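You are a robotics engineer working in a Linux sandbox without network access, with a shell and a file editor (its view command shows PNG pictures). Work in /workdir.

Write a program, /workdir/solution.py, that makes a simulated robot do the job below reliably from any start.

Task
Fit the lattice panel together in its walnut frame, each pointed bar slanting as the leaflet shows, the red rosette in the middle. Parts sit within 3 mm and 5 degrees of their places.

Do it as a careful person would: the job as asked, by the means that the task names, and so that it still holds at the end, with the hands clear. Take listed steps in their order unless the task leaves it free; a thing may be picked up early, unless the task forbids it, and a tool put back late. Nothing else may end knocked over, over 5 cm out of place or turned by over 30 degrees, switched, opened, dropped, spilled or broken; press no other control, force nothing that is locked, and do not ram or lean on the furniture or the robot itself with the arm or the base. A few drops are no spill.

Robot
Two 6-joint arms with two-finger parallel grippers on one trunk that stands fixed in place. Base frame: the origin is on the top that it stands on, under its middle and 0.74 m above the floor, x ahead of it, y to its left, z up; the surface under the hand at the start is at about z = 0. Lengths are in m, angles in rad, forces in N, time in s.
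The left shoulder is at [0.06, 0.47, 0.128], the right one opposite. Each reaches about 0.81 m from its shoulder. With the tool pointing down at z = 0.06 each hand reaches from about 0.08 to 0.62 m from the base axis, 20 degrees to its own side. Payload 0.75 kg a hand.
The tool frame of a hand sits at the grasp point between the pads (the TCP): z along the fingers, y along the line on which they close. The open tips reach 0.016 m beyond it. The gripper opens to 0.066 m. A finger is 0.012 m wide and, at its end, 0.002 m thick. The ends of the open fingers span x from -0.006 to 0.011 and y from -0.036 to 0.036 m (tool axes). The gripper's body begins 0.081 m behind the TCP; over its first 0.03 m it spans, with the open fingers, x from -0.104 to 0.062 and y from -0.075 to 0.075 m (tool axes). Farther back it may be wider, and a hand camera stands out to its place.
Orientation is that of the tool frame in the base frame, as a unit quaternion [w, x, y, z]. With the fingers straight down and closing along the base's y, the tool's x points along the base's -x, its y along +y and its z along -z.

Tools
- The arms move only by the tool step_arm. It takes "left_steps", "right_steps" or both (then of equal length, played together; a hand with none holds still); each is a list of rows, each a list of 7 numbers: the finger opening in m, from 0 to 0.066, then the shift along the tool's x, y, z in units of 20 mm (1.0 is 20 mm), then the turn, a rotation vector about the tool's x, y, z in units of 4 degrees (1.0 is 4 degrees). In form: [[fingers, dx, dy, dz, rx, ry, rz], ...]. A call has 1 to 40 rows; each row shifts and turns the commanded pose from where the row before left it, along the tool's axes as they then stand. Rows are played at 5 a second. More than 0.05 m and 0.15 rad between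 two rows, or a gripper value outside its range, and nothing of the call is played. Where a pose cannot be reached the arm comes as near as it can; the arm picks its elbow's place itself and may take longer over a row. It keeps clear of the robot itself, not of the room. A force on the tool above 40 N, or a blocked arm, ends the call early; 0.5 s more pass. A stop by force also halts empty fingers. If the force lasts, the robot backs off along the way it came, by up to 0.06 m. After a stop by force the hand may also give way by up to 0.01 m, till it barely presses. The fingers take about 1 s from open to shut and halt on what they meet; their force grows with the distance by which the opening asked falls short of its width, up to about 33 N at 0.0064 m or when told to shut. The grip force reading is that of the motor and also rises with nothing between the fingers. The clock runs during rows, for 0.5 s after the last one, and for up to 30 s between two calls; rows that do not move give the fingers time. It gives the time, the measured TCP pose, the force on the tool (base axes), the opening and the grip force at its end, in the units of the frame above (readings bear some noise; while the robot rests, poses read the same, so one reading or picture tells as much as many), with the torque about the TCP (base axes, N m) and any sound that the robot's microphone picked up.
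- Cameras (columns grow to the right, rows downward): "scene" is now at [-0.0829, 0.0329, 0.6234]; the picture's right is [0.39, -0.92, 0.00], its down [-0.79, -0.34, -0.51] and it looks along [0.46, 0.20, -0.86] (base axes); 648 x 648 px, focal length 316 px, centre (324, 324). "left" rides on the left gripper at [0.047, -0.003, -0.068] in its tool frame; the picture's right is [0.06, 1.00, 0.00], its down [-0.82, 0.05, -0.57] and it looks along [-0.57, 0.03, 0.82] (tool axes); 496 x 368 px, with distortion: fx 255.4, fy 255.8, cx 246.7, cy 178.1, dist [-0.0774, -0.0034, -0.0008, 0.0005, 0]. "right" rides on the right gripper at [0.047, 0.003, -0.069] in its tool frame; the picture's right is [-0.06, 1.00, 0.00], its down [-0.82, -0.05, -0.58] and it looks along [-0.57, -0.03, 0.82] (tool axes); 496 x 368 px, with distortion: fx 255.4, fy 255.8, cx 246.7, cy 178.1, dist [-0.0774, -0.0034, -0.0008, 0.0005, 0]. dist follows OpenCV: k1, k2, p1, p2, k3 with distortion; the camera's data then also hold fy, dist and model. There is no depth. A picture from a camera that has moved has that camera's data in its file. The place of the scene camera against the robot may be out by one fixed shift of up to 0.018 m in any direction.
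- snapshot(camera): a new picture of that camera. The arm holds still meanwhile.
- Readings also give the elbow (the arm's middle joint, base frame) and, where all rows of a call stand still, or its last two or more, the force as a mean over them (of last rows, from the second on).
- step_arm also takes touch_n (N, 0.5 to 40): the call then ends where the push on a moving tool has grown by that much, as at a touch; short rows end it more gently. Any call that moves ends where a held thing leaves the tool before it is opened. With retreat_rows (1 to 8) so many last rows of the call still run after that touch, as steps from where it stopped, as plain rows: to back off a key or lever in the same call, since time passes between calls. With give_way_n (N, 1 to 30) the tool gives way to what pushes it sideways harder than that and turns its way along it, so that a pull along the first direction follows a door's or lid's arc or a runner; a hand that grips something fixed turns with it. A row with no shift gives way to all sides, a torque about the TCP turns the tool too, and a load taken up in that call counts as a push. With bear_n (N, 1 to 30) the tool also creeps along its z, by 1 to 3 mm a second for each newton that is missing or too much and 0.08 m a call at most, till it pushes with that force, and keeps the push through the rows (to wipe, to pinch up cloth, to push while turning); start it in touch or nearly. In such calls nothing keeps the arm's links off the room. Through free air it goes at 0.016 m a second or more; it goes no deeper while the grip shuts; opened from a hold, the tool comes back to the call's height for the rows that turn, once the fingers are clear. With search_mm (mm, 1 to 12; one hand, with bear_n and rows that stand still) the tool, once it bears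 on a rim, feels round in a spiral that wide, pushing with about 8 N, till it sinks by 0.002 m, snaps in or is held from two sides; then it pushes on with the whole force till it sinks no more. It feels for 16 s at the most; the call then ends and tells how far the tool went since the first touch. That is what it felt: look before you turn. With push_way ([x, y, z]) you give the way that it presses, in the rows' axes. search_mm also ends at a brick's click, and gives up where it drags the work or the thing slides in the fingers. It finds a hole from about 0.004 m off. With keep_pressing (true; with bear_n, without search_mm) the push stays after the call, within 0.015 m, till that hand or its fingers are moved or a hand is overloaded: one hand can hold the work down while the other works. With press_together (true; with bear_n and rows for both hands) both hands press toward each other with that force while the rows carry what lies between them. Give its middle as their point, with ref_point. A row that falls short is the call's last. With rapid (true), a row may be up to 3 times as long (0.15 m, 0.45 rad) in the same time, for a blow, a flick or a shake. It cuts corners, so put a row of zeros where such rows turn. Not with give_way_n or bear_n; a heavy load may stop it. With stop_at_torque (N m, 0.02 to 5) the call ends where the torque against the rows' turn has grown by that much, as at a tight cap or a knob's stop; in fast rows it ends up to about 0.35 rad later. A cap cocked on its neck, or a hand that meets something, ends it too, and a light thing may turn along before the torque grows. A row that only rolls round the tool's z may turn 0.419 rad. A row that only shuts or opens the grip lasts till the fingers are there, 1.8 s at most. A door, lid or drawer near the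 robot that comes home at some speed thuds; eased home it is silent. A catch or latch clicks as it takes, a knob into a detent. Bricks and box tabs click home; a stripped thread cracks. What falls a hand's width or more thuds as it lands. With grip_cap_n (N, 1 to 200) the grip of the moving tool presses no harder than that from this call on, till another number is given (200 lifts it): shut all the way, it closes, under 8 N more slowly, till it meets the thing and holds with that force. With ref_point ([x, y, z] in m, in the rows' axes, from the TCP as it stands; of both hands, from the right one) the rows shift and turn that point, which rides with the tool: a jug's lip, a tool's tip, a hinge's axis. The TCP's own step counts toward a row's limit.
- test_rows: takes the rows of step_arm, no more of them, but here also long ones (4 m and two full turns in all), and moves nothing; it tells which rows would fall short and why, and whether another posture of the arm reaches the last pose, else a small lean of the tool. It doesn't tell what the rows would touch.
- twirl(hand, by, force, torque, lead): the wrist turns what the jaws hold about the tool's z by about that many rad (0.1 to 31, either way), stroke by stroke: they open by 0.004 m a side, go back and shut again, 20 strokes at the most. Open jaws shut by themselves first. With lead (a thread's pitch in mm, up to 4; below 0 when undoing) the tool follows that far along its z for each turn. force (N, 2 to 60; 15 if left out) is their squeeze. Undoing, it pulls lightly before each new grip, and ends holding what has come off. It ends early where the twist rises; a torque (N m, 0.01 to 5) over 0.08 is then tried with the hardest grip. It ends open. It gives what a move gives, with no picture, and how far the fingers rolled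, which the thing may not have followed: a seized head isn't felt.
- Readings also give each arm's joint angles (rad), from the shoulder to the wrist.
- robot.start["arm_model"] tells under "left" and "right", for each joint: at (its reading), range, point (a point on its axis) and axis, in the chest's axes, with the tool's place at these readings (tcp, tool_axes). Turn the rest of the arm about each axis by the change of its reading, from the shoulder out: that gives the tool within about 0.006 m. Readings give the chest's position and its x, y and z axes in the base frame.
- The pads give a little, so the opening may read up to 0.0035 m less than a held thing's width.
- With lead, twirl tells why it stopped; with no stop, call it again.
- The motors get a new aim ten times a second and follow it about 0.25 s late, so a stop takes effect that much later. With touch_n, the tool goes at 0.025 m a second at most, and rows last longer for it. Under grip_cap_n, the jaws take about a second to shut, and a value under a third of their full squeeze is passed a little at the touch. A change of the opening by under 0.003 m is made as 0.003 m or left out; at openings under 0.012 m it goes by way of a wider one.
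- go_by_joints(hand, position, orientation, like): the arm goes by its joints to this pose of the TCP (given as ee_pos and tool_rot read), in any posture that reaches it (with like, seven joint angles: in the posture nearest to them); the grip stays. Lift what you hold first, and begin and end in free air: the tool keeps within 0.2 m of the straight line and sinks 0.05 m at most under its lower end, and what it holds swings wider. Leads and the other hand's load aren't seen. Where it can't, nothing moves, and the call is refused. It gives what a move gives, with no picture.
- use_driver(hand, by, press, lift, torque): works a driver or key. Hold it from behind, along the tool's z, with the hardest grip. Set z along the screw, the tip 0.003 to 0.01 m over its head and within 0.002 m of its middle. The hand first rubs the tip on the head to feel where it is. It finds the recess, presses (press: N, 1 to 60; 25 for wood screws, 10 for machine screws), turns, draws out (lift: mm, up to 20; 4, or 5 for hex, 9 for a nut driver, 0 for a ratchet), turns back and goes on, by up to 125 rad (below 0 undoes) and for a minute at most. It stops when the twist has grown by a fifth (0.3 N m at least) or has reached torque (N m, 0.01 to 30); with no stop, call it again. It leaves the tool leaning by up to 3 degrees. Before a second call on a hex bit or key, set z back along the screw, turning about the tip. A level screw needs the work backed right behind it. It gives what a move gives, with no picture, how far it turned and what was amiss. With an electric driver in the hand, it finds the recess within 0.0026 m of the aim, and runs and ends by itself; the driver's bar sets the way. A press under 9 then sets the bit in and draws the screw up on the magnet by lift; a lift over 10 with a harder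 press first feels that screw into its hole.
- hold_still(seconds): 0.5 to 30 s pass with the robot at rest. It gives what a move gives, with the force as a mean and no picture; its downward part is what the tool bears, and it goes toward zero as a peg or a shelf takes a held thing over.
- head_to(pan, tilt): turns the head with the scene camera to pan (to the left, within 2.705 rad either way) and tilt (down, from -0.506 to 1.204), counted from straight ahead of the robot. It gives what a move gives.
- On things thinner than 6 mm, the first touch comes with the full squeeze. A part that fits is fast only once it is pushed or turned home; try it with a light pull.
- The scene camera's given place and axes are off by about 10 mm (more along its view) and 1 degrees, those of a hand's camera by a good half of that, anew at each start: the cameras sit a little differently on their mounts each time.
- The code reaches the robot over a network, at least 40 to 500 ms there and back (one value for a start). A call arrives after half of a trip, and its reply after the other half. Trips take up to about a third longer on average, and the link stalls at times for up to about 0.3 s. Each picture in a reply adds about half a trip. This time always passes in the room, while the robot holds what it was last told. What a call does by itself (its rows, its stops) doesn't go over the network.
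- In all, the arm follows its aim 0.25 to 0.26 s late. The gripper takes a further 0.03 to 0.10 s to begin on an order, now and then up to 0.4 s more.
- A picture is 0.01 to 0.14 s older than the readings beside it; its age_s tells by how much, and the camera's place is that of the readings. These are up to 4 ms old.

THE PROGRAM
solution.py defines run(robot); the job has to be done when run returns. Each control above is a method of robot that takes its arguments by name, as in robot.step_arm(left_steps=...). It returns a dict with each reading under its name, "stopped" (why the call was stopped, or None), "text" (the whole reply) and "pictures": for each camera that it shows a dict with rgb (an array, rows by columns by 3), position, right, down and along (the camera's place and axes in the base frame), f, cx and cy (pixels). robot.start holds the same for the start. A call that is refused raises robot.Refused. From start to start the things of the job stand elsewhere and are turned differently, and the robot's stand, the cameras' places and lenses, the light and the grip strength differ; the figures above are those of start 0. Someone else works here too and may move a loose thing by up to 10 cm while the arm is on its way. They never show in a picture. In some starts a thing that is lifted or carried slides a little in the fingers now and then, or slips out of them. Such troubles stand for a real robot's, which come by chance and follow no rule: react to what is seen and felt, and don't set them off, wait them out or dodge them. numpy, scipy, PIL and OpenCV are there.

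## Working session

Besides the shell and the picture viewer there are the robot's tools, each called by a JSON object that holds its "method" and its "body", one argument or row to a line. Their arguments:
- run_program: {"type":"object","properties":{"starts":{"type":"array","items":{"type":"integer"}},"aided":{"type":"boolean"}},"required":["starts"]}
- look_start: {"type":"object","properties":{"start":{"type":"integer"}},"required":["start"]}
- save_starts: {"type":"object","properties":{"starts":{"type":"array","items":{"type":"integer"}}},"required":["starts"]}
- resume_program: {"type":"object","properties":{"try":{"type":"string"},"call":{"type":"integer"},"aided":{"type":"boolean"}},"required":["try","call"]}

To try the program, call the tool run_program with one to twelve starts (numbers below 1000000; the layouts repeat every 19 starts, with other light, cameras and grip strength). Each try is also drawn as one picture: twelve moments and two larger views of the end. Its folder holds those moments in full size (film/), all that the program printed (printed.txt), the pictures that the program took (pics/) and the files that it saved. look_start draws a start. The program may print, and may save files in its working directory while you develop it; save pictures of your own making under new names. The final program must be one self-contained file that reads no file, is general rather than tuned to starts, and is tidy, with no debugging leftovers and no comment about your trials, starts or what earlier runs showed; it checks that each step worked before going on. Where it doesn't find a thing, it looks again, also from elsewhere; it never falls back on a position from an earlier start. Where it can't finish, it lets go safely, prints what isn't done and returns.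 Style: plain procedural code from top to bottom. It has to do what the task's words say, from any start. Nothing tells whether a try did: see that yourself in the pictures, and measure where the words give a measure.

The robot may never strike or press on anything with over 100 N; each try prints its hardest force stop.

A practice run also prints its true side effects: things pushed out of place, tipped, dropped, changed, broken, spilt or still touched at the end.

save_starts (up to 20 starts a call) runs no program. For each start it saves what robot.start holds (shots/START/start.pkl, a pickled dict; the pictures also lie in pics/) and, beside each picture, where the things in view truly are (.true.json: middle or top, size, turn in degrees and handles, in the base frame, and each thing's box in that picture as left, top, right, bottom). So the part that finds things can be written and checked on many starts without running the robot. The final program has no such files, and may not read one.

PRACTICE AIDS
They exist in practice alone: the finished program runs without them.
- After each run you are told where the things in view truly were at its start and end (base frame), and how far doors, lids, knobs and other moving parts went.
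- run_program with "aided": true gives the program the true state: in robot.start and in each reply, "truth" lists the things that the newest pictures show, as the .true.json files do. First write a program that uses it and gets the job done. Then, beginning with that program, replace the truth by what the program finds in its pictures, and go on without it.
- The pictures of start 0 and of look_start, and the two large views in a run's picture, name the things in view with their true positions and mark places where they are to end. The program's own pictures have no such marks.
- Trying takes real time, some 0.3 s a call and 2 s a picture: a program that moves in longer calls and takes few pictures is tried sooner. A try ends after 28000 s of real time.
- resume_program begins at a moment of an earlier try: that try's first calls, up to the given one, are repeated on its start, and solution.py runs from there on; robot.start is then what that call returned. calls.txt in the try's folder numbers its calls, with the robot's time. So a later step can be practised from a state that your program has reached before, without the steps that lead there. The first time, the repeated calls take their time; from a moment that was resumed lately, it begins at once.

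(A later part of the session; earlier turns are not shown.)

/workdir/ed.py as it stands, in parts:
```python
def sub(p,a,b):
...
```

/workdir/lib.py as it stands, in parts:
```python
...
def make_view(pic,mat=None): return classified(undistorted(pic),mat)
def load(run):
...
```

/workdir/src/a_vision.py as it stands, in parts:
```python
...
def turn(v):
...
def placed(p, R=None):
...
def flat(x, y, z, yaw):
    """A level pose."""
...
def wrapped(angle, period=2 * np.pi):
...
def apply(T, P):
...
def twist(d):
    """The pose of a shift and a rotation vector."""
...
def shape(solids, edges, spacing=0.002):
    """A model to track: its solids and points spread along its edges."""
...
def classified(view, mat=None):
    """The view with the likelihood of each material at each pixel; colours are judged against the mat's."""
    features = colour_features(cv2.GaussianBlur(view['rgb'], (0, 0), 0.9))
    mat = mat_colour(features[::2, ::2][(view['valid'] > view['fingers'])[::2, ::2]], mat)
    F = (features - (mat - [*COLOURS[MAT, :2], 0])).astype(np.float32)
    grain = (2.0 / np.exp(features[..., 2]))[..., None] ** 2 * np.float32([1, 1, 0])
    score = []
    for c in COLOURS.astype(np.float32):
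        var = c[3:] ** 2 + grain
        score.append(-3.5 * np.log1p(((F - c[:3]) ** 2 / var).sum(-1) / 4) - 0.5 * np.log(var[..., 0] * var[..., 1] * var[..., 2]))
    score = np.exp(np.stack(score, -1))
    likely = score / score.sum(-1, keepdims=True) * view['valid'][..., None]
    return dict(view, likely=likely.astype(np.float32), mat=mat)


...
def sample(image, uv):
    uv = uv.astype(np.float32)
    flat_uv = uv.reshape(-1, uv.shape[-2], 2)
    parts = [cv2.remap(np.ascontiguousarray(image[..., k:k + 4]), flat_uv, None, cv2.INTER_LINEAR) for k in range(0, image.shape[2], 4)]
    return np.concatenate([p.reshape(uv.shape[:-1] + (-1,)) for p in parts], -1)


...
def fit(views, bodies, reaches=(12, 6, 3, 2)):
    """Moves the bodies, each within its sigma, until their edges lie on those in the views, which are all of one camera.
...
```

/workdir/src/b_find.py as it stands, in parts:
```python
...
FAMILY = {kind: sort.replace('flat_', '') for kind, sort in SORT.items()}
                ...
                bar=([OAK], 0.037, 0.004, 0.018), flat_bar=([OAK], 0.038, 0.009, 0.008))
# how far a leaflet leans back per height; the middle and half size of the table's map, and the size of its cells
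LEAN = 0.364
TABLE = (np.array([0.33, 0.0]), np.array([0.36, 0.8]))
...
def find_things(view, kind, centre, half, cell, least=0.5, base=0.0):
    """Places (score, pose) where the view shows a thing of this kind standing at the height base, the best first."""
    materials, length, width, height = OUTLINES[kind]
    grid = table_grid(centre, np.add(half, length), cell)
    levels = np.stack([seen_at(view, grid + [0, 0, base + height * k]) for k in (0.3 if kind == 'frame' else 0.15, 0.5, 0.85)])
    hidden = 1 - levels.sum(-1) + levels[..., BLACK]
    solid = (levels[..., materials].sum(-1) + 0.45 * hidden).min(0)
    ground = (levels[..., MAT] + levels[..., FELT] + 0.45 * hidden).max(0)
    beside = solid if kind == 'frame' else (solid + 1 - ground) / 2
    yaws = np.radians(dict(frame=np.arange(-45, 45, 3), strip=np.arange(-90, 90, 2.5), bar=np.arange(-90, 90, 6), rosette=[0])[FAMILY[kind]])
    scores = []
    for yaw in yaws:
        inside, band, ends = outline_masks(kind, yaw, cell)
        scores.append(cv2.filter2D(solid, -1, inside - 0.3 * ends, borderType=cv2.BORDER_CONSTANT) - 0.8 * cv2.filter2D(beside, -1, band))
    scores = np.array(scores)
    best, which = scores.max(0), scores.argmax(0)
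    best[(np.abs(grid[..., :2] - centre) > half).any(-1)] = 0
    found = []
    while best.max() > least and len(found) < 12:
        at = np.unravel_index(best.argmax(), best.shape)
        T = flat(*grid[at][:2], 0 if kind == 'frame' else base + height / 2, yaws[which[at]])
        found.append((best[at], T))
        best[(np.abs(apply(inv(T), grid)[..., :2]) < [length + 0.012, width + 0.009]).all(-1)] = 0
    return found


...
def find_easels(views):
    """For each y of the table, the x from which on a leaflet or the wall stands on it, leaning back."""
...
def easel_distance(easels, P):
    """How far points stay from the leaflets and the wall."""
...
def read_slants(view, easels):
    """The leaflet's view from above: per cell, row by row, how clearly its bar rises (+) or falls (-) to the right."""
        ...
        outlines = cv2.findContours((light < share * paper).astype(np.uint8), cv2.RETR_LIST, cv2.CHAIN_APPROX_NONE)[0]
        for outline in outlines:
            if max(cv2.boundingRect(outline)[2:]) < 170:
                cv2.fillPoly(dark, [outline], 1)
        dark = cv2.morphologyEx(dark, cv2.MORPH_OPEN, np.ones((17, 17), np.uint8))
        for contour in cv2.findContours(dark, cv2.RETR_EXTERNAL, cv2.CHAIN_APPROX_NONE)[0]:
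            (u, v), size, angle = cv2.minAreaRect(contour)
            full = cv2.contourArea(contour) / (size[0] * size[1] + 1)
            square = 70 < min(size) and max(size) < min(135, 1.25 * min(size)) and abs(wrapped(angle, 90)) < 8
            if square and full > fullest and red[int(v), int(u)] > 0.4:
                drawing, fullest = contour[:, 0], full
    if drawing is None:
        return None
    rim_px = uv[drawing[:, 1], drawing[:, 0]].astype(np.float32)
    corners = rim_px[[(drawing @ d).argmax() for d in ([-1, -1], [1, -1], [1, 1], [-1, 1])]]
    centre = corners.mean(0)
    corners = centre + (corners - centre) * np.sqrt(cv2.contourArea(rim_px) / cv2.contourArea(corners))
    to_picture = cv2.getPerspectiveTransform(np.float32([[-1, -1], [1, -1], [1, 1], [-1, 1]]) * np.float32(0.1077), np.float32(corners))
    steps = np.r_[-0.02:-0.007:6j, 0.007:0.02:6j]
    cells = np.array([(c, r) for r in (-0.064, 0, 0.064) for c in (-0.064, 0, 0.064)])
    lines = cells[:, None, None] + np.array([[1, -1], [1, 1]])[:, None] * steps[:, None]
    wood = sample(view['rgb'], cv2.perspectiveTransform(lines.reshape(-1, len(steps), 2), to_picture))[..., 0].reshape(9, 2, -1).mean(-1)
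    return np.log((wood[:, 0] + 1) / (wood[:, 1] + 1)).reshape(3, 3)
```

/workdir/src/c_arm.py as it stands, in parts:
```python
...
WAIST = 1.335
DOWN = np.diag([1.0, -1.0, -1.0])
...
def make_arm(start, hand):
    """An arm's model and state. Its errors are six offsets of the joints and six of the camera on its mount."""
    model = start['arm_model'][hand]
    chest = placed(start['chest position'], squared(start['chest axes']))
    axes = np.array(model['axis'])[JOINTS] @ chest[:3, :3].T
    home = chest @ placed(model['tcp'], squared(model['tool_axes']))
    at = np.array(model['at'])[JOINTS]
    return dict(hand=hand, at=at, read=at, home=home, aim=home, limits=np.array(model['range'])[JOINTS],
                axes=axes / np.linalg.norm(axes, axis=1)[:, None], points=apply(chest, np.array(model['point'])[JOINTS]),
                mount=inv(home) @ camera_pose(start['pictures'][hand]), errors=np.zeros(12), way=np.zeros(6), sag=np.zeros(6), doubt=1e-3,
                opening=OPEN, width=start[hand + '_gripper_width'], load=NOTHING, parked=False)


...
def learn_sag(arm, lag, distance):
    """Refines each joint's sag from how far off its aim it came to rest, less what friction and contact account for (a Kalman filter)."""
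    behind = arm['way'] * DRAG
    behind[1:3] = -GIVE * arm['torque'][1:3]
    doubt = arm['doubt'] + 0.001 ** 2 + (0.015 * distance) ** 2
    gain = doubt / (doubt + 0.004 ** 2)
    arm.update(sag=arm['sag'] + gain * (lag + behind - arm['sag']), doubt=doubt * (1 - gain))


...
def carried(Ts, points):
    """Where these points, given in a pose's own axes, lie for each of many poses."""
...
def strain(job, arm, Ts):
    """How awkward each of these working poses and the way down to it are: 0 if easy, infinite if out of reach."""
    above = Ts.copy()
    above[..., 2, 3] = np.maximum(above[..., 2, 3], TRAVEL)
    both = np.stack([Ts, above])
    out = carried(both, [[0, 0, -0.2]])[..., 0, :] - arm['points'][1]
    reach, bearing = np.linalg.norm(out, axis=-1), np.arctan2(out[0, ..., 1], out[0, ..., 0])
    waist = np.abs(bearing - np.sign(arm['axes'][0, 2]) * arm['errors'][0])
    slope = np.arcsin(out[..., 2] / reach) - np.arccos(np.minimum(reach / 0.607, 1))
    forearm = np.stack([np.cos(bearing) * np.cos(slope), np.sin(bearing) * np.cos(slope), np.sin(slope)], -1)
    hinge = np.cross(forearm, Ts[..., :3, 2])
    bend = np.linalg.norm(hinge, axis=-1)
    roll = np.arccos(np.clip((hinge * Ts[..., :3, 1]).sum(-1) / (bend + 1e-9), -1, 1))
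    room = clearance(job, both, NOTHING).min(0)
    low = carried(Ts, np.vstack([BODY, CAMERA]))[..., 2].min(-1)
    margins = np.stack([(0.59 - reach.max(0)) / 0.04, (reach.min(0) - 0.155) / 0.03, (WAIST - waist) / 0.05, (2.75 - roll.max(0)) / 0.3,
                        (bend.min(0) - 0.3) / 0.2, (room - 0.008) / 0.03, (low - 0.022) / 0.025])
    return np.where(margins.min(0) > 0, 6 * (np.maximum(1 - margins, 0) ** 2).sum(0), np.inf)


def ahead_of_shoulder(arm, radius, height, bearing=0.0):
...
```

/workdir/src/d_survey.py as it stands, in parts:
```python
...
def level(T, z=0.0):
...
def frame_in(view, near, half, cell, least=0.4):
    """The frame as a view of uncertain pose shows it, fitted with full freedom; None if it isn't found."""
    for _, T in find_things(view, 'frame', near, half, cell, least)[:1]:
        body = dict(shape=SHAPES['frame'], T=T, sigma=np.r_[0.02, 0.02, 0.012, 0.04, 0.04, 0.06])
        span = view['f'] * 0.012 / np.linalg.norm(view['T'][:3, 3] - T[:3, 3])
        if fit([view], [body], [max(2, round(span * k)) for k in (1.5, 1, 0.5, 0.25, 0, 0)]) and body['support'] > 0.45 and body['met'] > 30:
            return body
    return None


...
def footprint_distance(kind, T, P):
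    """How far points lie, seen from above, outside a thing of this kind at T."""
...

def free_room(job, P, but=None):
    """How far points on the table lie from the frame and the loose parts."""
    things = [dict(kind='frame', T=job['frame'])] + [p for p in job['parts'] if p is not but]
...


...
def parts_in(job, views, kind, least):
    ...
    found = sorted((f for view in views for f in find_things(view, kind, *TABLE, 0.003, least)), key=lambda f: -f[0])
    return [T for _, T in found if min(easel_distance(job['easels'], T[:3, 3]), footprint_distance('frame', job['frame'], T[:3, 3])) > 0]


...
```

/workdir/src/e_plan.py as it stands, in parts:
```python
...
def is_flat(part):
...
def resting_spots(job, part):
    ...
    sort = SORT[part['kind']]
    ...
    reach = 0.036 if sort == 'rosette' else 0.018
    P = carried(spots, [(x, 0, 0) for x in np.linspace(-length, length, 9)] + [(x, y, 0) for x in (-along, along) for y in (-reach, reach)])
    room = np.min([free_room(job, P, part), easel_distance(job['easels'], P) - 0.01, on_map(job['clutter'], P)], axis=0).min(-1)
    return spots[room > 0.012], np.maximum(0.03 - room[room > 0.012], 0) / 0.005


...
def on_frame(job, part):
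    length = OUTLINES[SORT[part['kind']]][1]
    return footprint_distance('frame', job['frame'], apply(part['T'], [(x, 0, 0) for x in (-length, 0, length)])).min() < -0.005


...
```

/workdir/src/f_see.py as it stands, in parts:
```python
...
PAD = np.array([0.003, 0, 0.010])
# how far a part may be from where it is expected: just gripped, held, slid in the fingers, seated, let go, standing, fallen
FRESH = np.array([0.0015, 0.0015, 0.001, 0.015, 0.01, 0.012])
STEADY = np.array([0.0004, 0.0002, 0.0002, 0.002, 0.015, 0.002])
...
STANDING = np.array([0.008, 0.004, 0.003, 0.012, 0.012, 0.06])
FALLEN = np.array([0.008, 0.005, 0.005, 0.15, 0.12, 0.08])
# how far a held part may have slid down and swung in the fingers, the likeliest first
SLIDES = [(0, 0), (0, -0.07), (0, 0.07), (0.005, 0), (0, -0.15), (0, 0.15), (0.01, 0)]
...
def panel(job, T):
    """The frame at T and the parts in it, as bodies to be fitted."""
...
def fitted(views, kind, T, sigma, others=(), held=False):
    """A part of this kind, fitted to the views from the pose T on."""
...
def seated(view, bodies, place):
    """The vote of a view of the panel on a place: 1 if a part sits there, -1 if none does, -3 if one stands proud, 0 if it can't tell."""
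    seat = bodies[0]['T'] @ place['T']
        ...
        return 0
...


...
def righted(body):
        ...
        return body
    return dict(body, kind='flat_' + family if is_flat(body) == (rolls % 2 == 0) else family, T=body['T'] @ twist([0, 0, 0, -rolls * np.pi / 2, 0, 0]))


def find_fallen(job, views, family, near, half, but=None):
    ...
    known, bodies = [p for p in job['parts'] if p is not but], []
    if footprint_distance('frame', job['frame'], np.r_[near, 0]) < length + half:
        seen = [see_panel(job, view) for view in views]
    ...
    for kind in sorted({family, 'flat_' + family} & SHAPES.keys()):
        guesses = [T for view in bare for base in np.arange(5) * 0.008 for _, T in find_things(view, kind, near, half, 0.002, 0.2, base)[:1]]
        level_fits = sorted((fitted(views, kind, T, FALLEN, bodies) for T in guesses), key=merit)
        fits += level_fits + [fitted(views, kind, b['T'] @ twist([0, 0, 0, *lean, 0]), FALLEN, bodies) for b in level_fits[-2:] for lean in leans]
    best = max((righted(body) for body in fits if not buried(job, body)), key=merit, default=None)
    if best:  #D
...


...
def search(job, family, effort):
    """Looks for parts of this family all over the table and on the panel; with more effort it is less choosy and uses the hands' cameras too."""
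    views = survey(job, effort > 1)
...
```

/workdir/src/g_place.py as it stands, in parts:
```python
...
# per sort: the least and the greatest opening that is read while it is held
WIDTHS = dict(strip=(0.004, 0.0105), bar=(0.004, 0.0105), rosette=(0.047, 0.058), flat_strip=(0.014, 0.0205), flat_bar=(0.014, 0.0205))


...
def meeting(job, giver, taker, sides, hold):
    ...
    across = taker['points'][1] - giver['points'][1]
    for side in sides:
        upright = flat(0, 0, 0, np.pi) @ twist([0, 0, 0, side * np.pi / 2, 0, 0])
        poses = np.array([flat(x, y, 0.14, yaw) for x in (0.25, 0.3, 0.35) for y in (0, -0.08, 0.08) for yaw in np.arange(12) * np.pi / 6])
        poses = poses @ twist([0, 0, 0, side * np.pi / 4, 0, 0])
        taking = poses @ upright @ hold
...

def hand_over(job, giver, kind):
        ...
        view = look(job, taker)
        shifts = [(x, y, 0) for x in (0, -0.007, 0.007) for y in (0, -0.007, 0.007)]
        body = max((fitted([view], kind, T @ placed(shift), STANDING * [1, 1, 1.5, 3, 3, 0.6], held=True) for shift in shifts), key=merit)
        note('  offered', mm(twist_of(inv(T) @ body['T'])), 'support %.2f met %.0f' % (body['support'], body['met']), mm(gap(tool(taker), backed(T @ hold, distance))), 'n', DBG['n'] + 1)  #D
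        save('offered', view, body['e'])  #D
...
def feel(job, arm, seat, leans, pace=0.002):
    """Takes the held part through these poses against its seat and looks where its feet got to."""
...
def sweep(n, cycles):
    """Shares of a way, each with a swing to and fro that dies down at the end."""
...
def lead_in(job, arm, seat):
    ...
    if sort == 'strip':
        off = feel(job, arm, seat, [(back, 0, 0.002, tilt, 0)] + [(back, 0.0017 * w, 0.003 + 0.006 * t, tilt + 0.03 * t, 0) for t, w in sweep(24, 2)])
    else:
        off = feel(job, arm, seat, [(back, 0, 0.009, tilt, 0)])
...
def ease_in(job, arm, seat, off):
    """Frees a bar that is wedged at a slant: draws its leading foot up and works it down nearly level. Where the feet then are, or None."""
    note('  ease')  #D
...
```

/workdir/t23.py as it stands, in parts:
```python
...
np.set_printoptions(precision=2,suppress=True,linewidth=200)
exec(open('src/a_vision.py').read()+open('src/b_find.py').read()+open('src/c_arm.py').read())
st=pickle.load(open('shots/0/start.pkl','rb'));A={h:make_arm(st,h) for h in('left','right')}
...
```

```bash
cd /workdir; python3 - <<'E'
from ed import sub
sub('a_vision.py',"- 0.5 * np.log(var[..., 0] * var[..., 1] * var[..., 2]))","- 0.5 * np.log(var.prod(-1)))")
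sub('a_vision.py',"""    parts = [cv2.remap(np.ascontiguousarray(image[..., k:k + 4]), flat_uv, None, cv2.INTER_LINEAR) for k in range(0, image.shape[2], 4)]
""","""    layers = [np.ascontiguousarray(image[..., k:k + 4]) for k in range(0, image.shape[2], 4)]
    parts = [cv2.remap(layer, flat_uv, None, cv2.INTER_LINEAR) for layer in layers]
""")
sub('b_find.py',"""    yaws = np.radians(dict(frame=np.arange(-45, 45, 3), strip=np.arange(-90, 90, 2.5), bar=np.arange(-90, 90, 6), rosette=[0])[FAMILY[kind]])
""","""    yaws = np.radians(YAWS[FAMILY[kind]])
""")
sub('b_find.py',"# how far a leaflet leans","""# per family: the headings, in degrees, at which it is looked for
YAWS = dict(frame=np.arange(-45, 45, 3), strip=np.arange(-90, 90, 2.5), bar=np.arange(-90, 90, 6), rosette=[0])
# how far a leaflet leans""")
sub('b_find.py',"""        scores.append(cv2.filter2D(solid, -1, inside - 0.3 * ends, borderType=cv2.BORDER_CONSTANT) - 0.8 * cv2.filter2D(beside, -1, band))
""","""        filled = cv2.filter2D(solid, -1, inside - 0.3 * ends, borderType=cv2.BORDER_CONSTANT)
        scores.append(filled - 0.8 * cv2.filter2D(beside, -1, band))
""")
sub('b_find.py',"""    to_picture = cv2.getPerspectiveTransform(np.float32([[-1, -1], [1, -1], [1, 1], [-1, 1]]) * np.float32(0.1077), np.float32(corners))
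""","""    to_picture = cv2.getPerspectiveTransform(np.float32(0.1077 * square), np.float32(corners))
""")
sub('b_find.py',"""    corners = rim_px[[(drawing @ d).argmax() for d in ([-1, -1], [1, -1], [1, 1], [-1, 1])]]
""","""    square = np.array([[-1, -1], [1, -1], [1, 1], [-1, 1]])
    corners = rim_px[(drawing @ square.T).argmax(0)]
""")
sub('b_find.py',"""            square = 70 < min(size) and max(size) < min(135, 1.25 * min(size)) and abs(wrapped(angle, 90)) < 8
            if square and""","""            shapely = 70 < min(size) and max(size) < min(135, 1.25 * min(size)) and abs(wrapped(angle, 90)) < 8
            if shapely and""")
sub('b_find.py',"""    wood = sample(view['rgb'], cv2.perspectiveTransform(lines.reshape(-1, len(steps), 2), to_picture))[..., 0].reshape(9, 2, -1).mean(-1)
""","""    lines = cv2.perspectiveTransform(lines.reshape(-1, len(steps), 2), to_picture)
    wood = sample(view['rgb'], lines)[..., 0].reshape(9, 2, -1).mean(-1)
""")
sub('c_arm.py',"""errors=np.zeros(12), way=np.zeros(6), sag=np.zeros(6), doubt=1e-3,
                opening""","""errors=np.zeros(12), way=np.zeros(6), sag=np.zeros(6),
                doubt=1e-3, opening""")
sub('c_arm.py','''"""Refines each joint's sag from how far off its aim it came to rest, less what friction and contact account for (a Kalman filter)."""''','''"""Refines each joint's sag from how far off its aim it came to rest, less what friction and contact account for."""''')
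sub('c_arm.py',"""(WAIST - waist) / 0.05, (2.75 - roll.max(0)) / 0.3,
                        (bend""","""(WAIST - waist) / 0.05,
                        (2.75 - roll.max(0)) / 0.3, (bend""")
sub('d_survey.py',"""        if fit([view], [body], [max(2, round(span * k)) for k in (1.5, 1, 0.5, 0.25, 0, 0)]) and body['support'] > 0.45 and body['met'] > 30:
""","""        fit([view], [body], [max(2, round(span * k)) for k in (1.5, 1, 0.5, 0.25, 0, 0)])
        if body['support'] > 0.45 and body['met'] > 30:
""")
sub('d_survey.py',"""    return [T for _, T in found if min(easel_distance(job['easels'], T[:3, 3]), footprint_distance('frame', job['frame'], T[:3, 3])) > 0]
""","""    return [T for _, T in found if easel_distance(job['easels'], T[:3, 3]) > 0 and off_frame(job, T[:3, 3]) > 0]
""")
sub('d_survey.py',"""def free_room(""","""def off_frame(job, P):
    return footprint_distance('frame', job['frame'], P)


def free_room(""")
sub('e_plan.py',"footprint_distance('frame', job['frame'], apply(part['T'], [(x, 0, 0) for x in (-length, 0, length)]))","off_frame(job, apply(part['T'], [(x, 0, 0) for x in (-length, 0, length)]))")
sub('f_see.py',"footprint_distance('frame', job['frame'], np.r_[near, 0])","off_frame(job, np.r_[near, 0])")
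sub('f_see.py',"footprint_distance('frame', job['frame'], T[:3, 3])","off_frame(job, T[:3, 3])")
sub('e_plan.py',"""    P = carried(spots, [(x, 0, 0) for x in np.linspace(-length, length, 9)] + [(x, y, 0) for x in (-along, along) for y in (-reach, reach)])
""","""    fingers = [(x, y, 0) for x in (-along, along) for y in (-reach, reach)]
    P = carried(spots, [(x, 0, 0) for x in np.linspace(-length, length, 9)] + fingers)
""")
sub('f_see.py','''"""The vote of a view of the panel on a place: 1 if a part sits there, -1 if none does, -3 if one stands proud, 0 if it can't tell."""''','''"""A view's vote on a place: 1 if a part sits there, -1 if none does, -3 if one stands proud, 0 if it can't tell."""''')
sub('f_see.py',"""    return dict(body, kind='flat_' + family if is_flat(body) == (rolls % 2 == 0) else family, T=body['T'] @ twist([0, 0, 0, -rolls * np.pi / 2, 0, 0]))
""","""    lies = is_flat(body) == (rolls % 2 == 0)
    return dict(body, kind='flat_' + family if lies else family, T=body['T'] @ twist([0, 0, 0, -rolls * np.pi / 2, 0, 0]))
""")
sub('f_see.py',"""        guesses = [T for view in bare for base in np.arange(5) * 0.008 for _, T in find_things(view, kind, near, half, 0.002, 0.2, base)[:1]]
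""","""        guesses = [T for view in bare for base in np.arange(5) * 0.008
                   for _, T in find_things(view, kind, near, half, 0.002, 0.2, base)[:1]]
""")
sub('f_see.py',"""        fits += level_fits + [fitted(views, kind, b['T'] @ twist([0, 0, 0, *lean, 0]), FALLEN, bodies) for b in level_fits[-2:] for lean in leans]
""","""        aslant = [b['T'] @ twist([0, 0, 0, *lean, 0]) for b in level_fits[-2:] for lean in leans]
        fits += level_fits + [fitted(views, kind, T, FALLEN, bodies) for T in aslant]
""")
sub('f_see.py','''"""Looks for parts of this family all over the table and on the panel; with more effort it is less choosy and uses the hands' cameras too."""''','''"""Looks for parts of this family all over the table and on the panel.
    With more effort it is less choosy and uses the hands' cameras too."""''')
sub('g_place.py',"rosette=(0.047, 0.058), flat_strip","rosette=(0.047, 0.058),\n              flat_strip")
sub('g_place.py',"""        poses = np.array([flat(x, y, 0.14, yaw) for x in (0.25, 0.3, 0.35) for y in (0, -0.08, 0.08) for yaw in np.arange(12) * np.pi / 6])
        poses = poses @ twist""","""        poses = spots @ twist""")
sub('g_place.py',"""    for side in sides:
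        upright""","""    spots = np.array([flat(x, y, 0.14, yaw) for x in (0.25, 0.3, 0.35) for y in (0, -0.08, 0.08) for yaw in np.arange(12) * np.pi / 6])
    for side in sides:
        upright""")
sub('g_place.py',"""        shifts = [(x, y, 0) for x in (0, -0.007, 0.007) for y in (0, -0.007, 0.007)]
        body = max((fitted([view], kind, T @ placed(shift), STANDING * [1, 1, 1.5, 3, 3, 0.6], held=True) for shift in shifts), key=merit)
""","""        guesses = [T @ placed([x, y, 0]) for x in (0, -0.007, 0.007) for y in (0, -0.007, 0.007)]
        body = max((fitted([view], kind, guess, OFFERED, held=True) for guess in guesses), key=merit)
""")
sub('f_see.py',"seated, let go, standing, fallen\n","seated, let go, standing, fallen,\n# offered by the other hand\n")
sub('f_see.py',"# how far a held part may have slid","OFFERED = np.array([0.008, 0.004, 0.0045, 0.036, 0.036, 0.036])\n# how far a held part may have slid")
sub('g_place.py',"""        off = feel(job, arm, seat, [(back, 0, 0.002, tilt, 0)] + [(back, 0.0017 * w, 0.003 + 0.006 * t, tilt + 0.03 * t, 0) for t, w in sweep(24, 2)])
""","""        leans = [(back, 0.0017 * w, 0.003 + 0.006 * t, tilt + 0.03 * t, 0) for t, w in sweep(24, 2)]
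        off = feel(job, arm, seat, [(back, 0, 0.002, tilt, 0)] + leans)
""")
sub('g_place.py','''"""Frees a bar that is wedged at a slant: draws its leading foot up and works it down nearly level. Where the feet then are, or None."""''','''"""Frees a wedged bar: draws its leading foot up and works it down nearly level. Where the feet then are, or None."""''')
E
python3 build.py final /tmp/final.py; awk 'length>135' /tmp/final.py | wc -l; python3 build.py dbg dev.py; python3 build.py
cat > t49.py <<'E'
exec(open('lib.py').read())
O={}; exec(open('old/sol022.py').read(),O)
for s in (300,305,312,344):
    S=pickle.load(open('shots/%d/start.pkl'%s,'rb')); v=make_view(S['pictures']['scene']); w=O['classified'](O['undistorted'](S['pictures']['scene']))
    e=find_easels([v]); a=read_slants(v,e); b=O['read_slants'](w,O['find_easels']([w]))
    print(np.abs(v['likely']-w['likely']).max(), a is None or np.abs(a-b).max(), len(find_things(v,'bar',*TABLE,0.003)), len(O['find_things'](w,'bar',*TABLE,0.003)), np.abs(ahead_of_shoulder(make_arm(S,'left'),0.27,0.27)-placed(np.r_[make_arm(S,'left')['points'][1,:2]+[0.27,0],0.27],turn([0,0,np.pi])@DOWN)).max())
E
python3 t49.py; sed -i 's/    arm\[.load.\]=apply.*return True/    return True/' ksim.py; python3 ksim.py 300 303 1
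```

```text
0
0.0 True 8 8 5.551115123125783e-17
0.0 0.0 8 8 5.551115123125783e-17
0.0 0.0 8 8 5.551115123125783e-17
0.0 True 8 8 5.551115123125783e-17
300 1300 p OK {'rows': 1881, 'SET DOWN': 2}
301 1301 p OK {'rows': 1653}
302 1302 F OK {'rows': 1685, 'SET DOWN': 1}
```

```bash
cd /workdir; ls; ls src; wc -l src/*.py solution.py; ls runs | tail -30
```

```text
brief.py
build.py
cal.pkl
data
dbg.py
dev.py
e1.py
e2.py
e3.py
e4.py
e5.py
e6.py
e7.py
e8_tail.py
ed.py
explib.py
fits.pkl
ka.out
kb.out
kin.py
ksim.py
lib.py
measure.py
mont.py
moves.py
old
pics
replay.py
rows.py
rp1.out
rp2.out
rpj.py
runs
shots
solution.py
src
start0
t1.out
t1.py
t10.py
t11.py
t12.out
t12.py
t13.py
t14.py
t15.py
t16.py
t17.py
t18.py
t19.py
t2.py
t20.py
t21.py
t22.py
t23.py
t24.py
t24a.out
t24b.out
t25.py
t26.py
t27.py
t28.py
t3.py
t30.py
t31.py
t32.py
t33.py
t34.py
t35.py
t35a.out
t35b.out
t36.py
t37.py
t38.py
t39.py
t4.py
t40.py
t41.py
t42.py
t43.py
t43a.out
t43b.out
t44.py
t45.py
t45a.out
t45b.out
t46.py
t47.py
t48.py
t49.py
t5.py
t6.py
t7.py
t8.py
t9.py
v
a_vision.py
b_find.py
c_arm.py
d_survey.py
e_plan.py
f_see.py
g_place.py
vis0.py
x_debug.py
   399 src/a_vision.py
   144 src/b_find.py
   320 src/c_arm.py
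   216 src/d_survey.py
   136 src/e_plan.py
   259 src/f_see.py
   417 src/g_place.py
   309 src/vis0.py
   133 src/x_debug.py
  2019 solution.py
  4352 total
017_start202
017_start203
017_start204
017_start205
017_start206
017_start207
021_start206
021_start208
021_start209
021_start210
021_start211
021_start212
021_start213
021_start308
021_start314
021_start323
021_start329
021_start335
022_start103
022_start208
022_start209
022_start210
022_start211
022_start308
022_start312
022_start314
022_start400
022_start401
022_start402
022_start403
```

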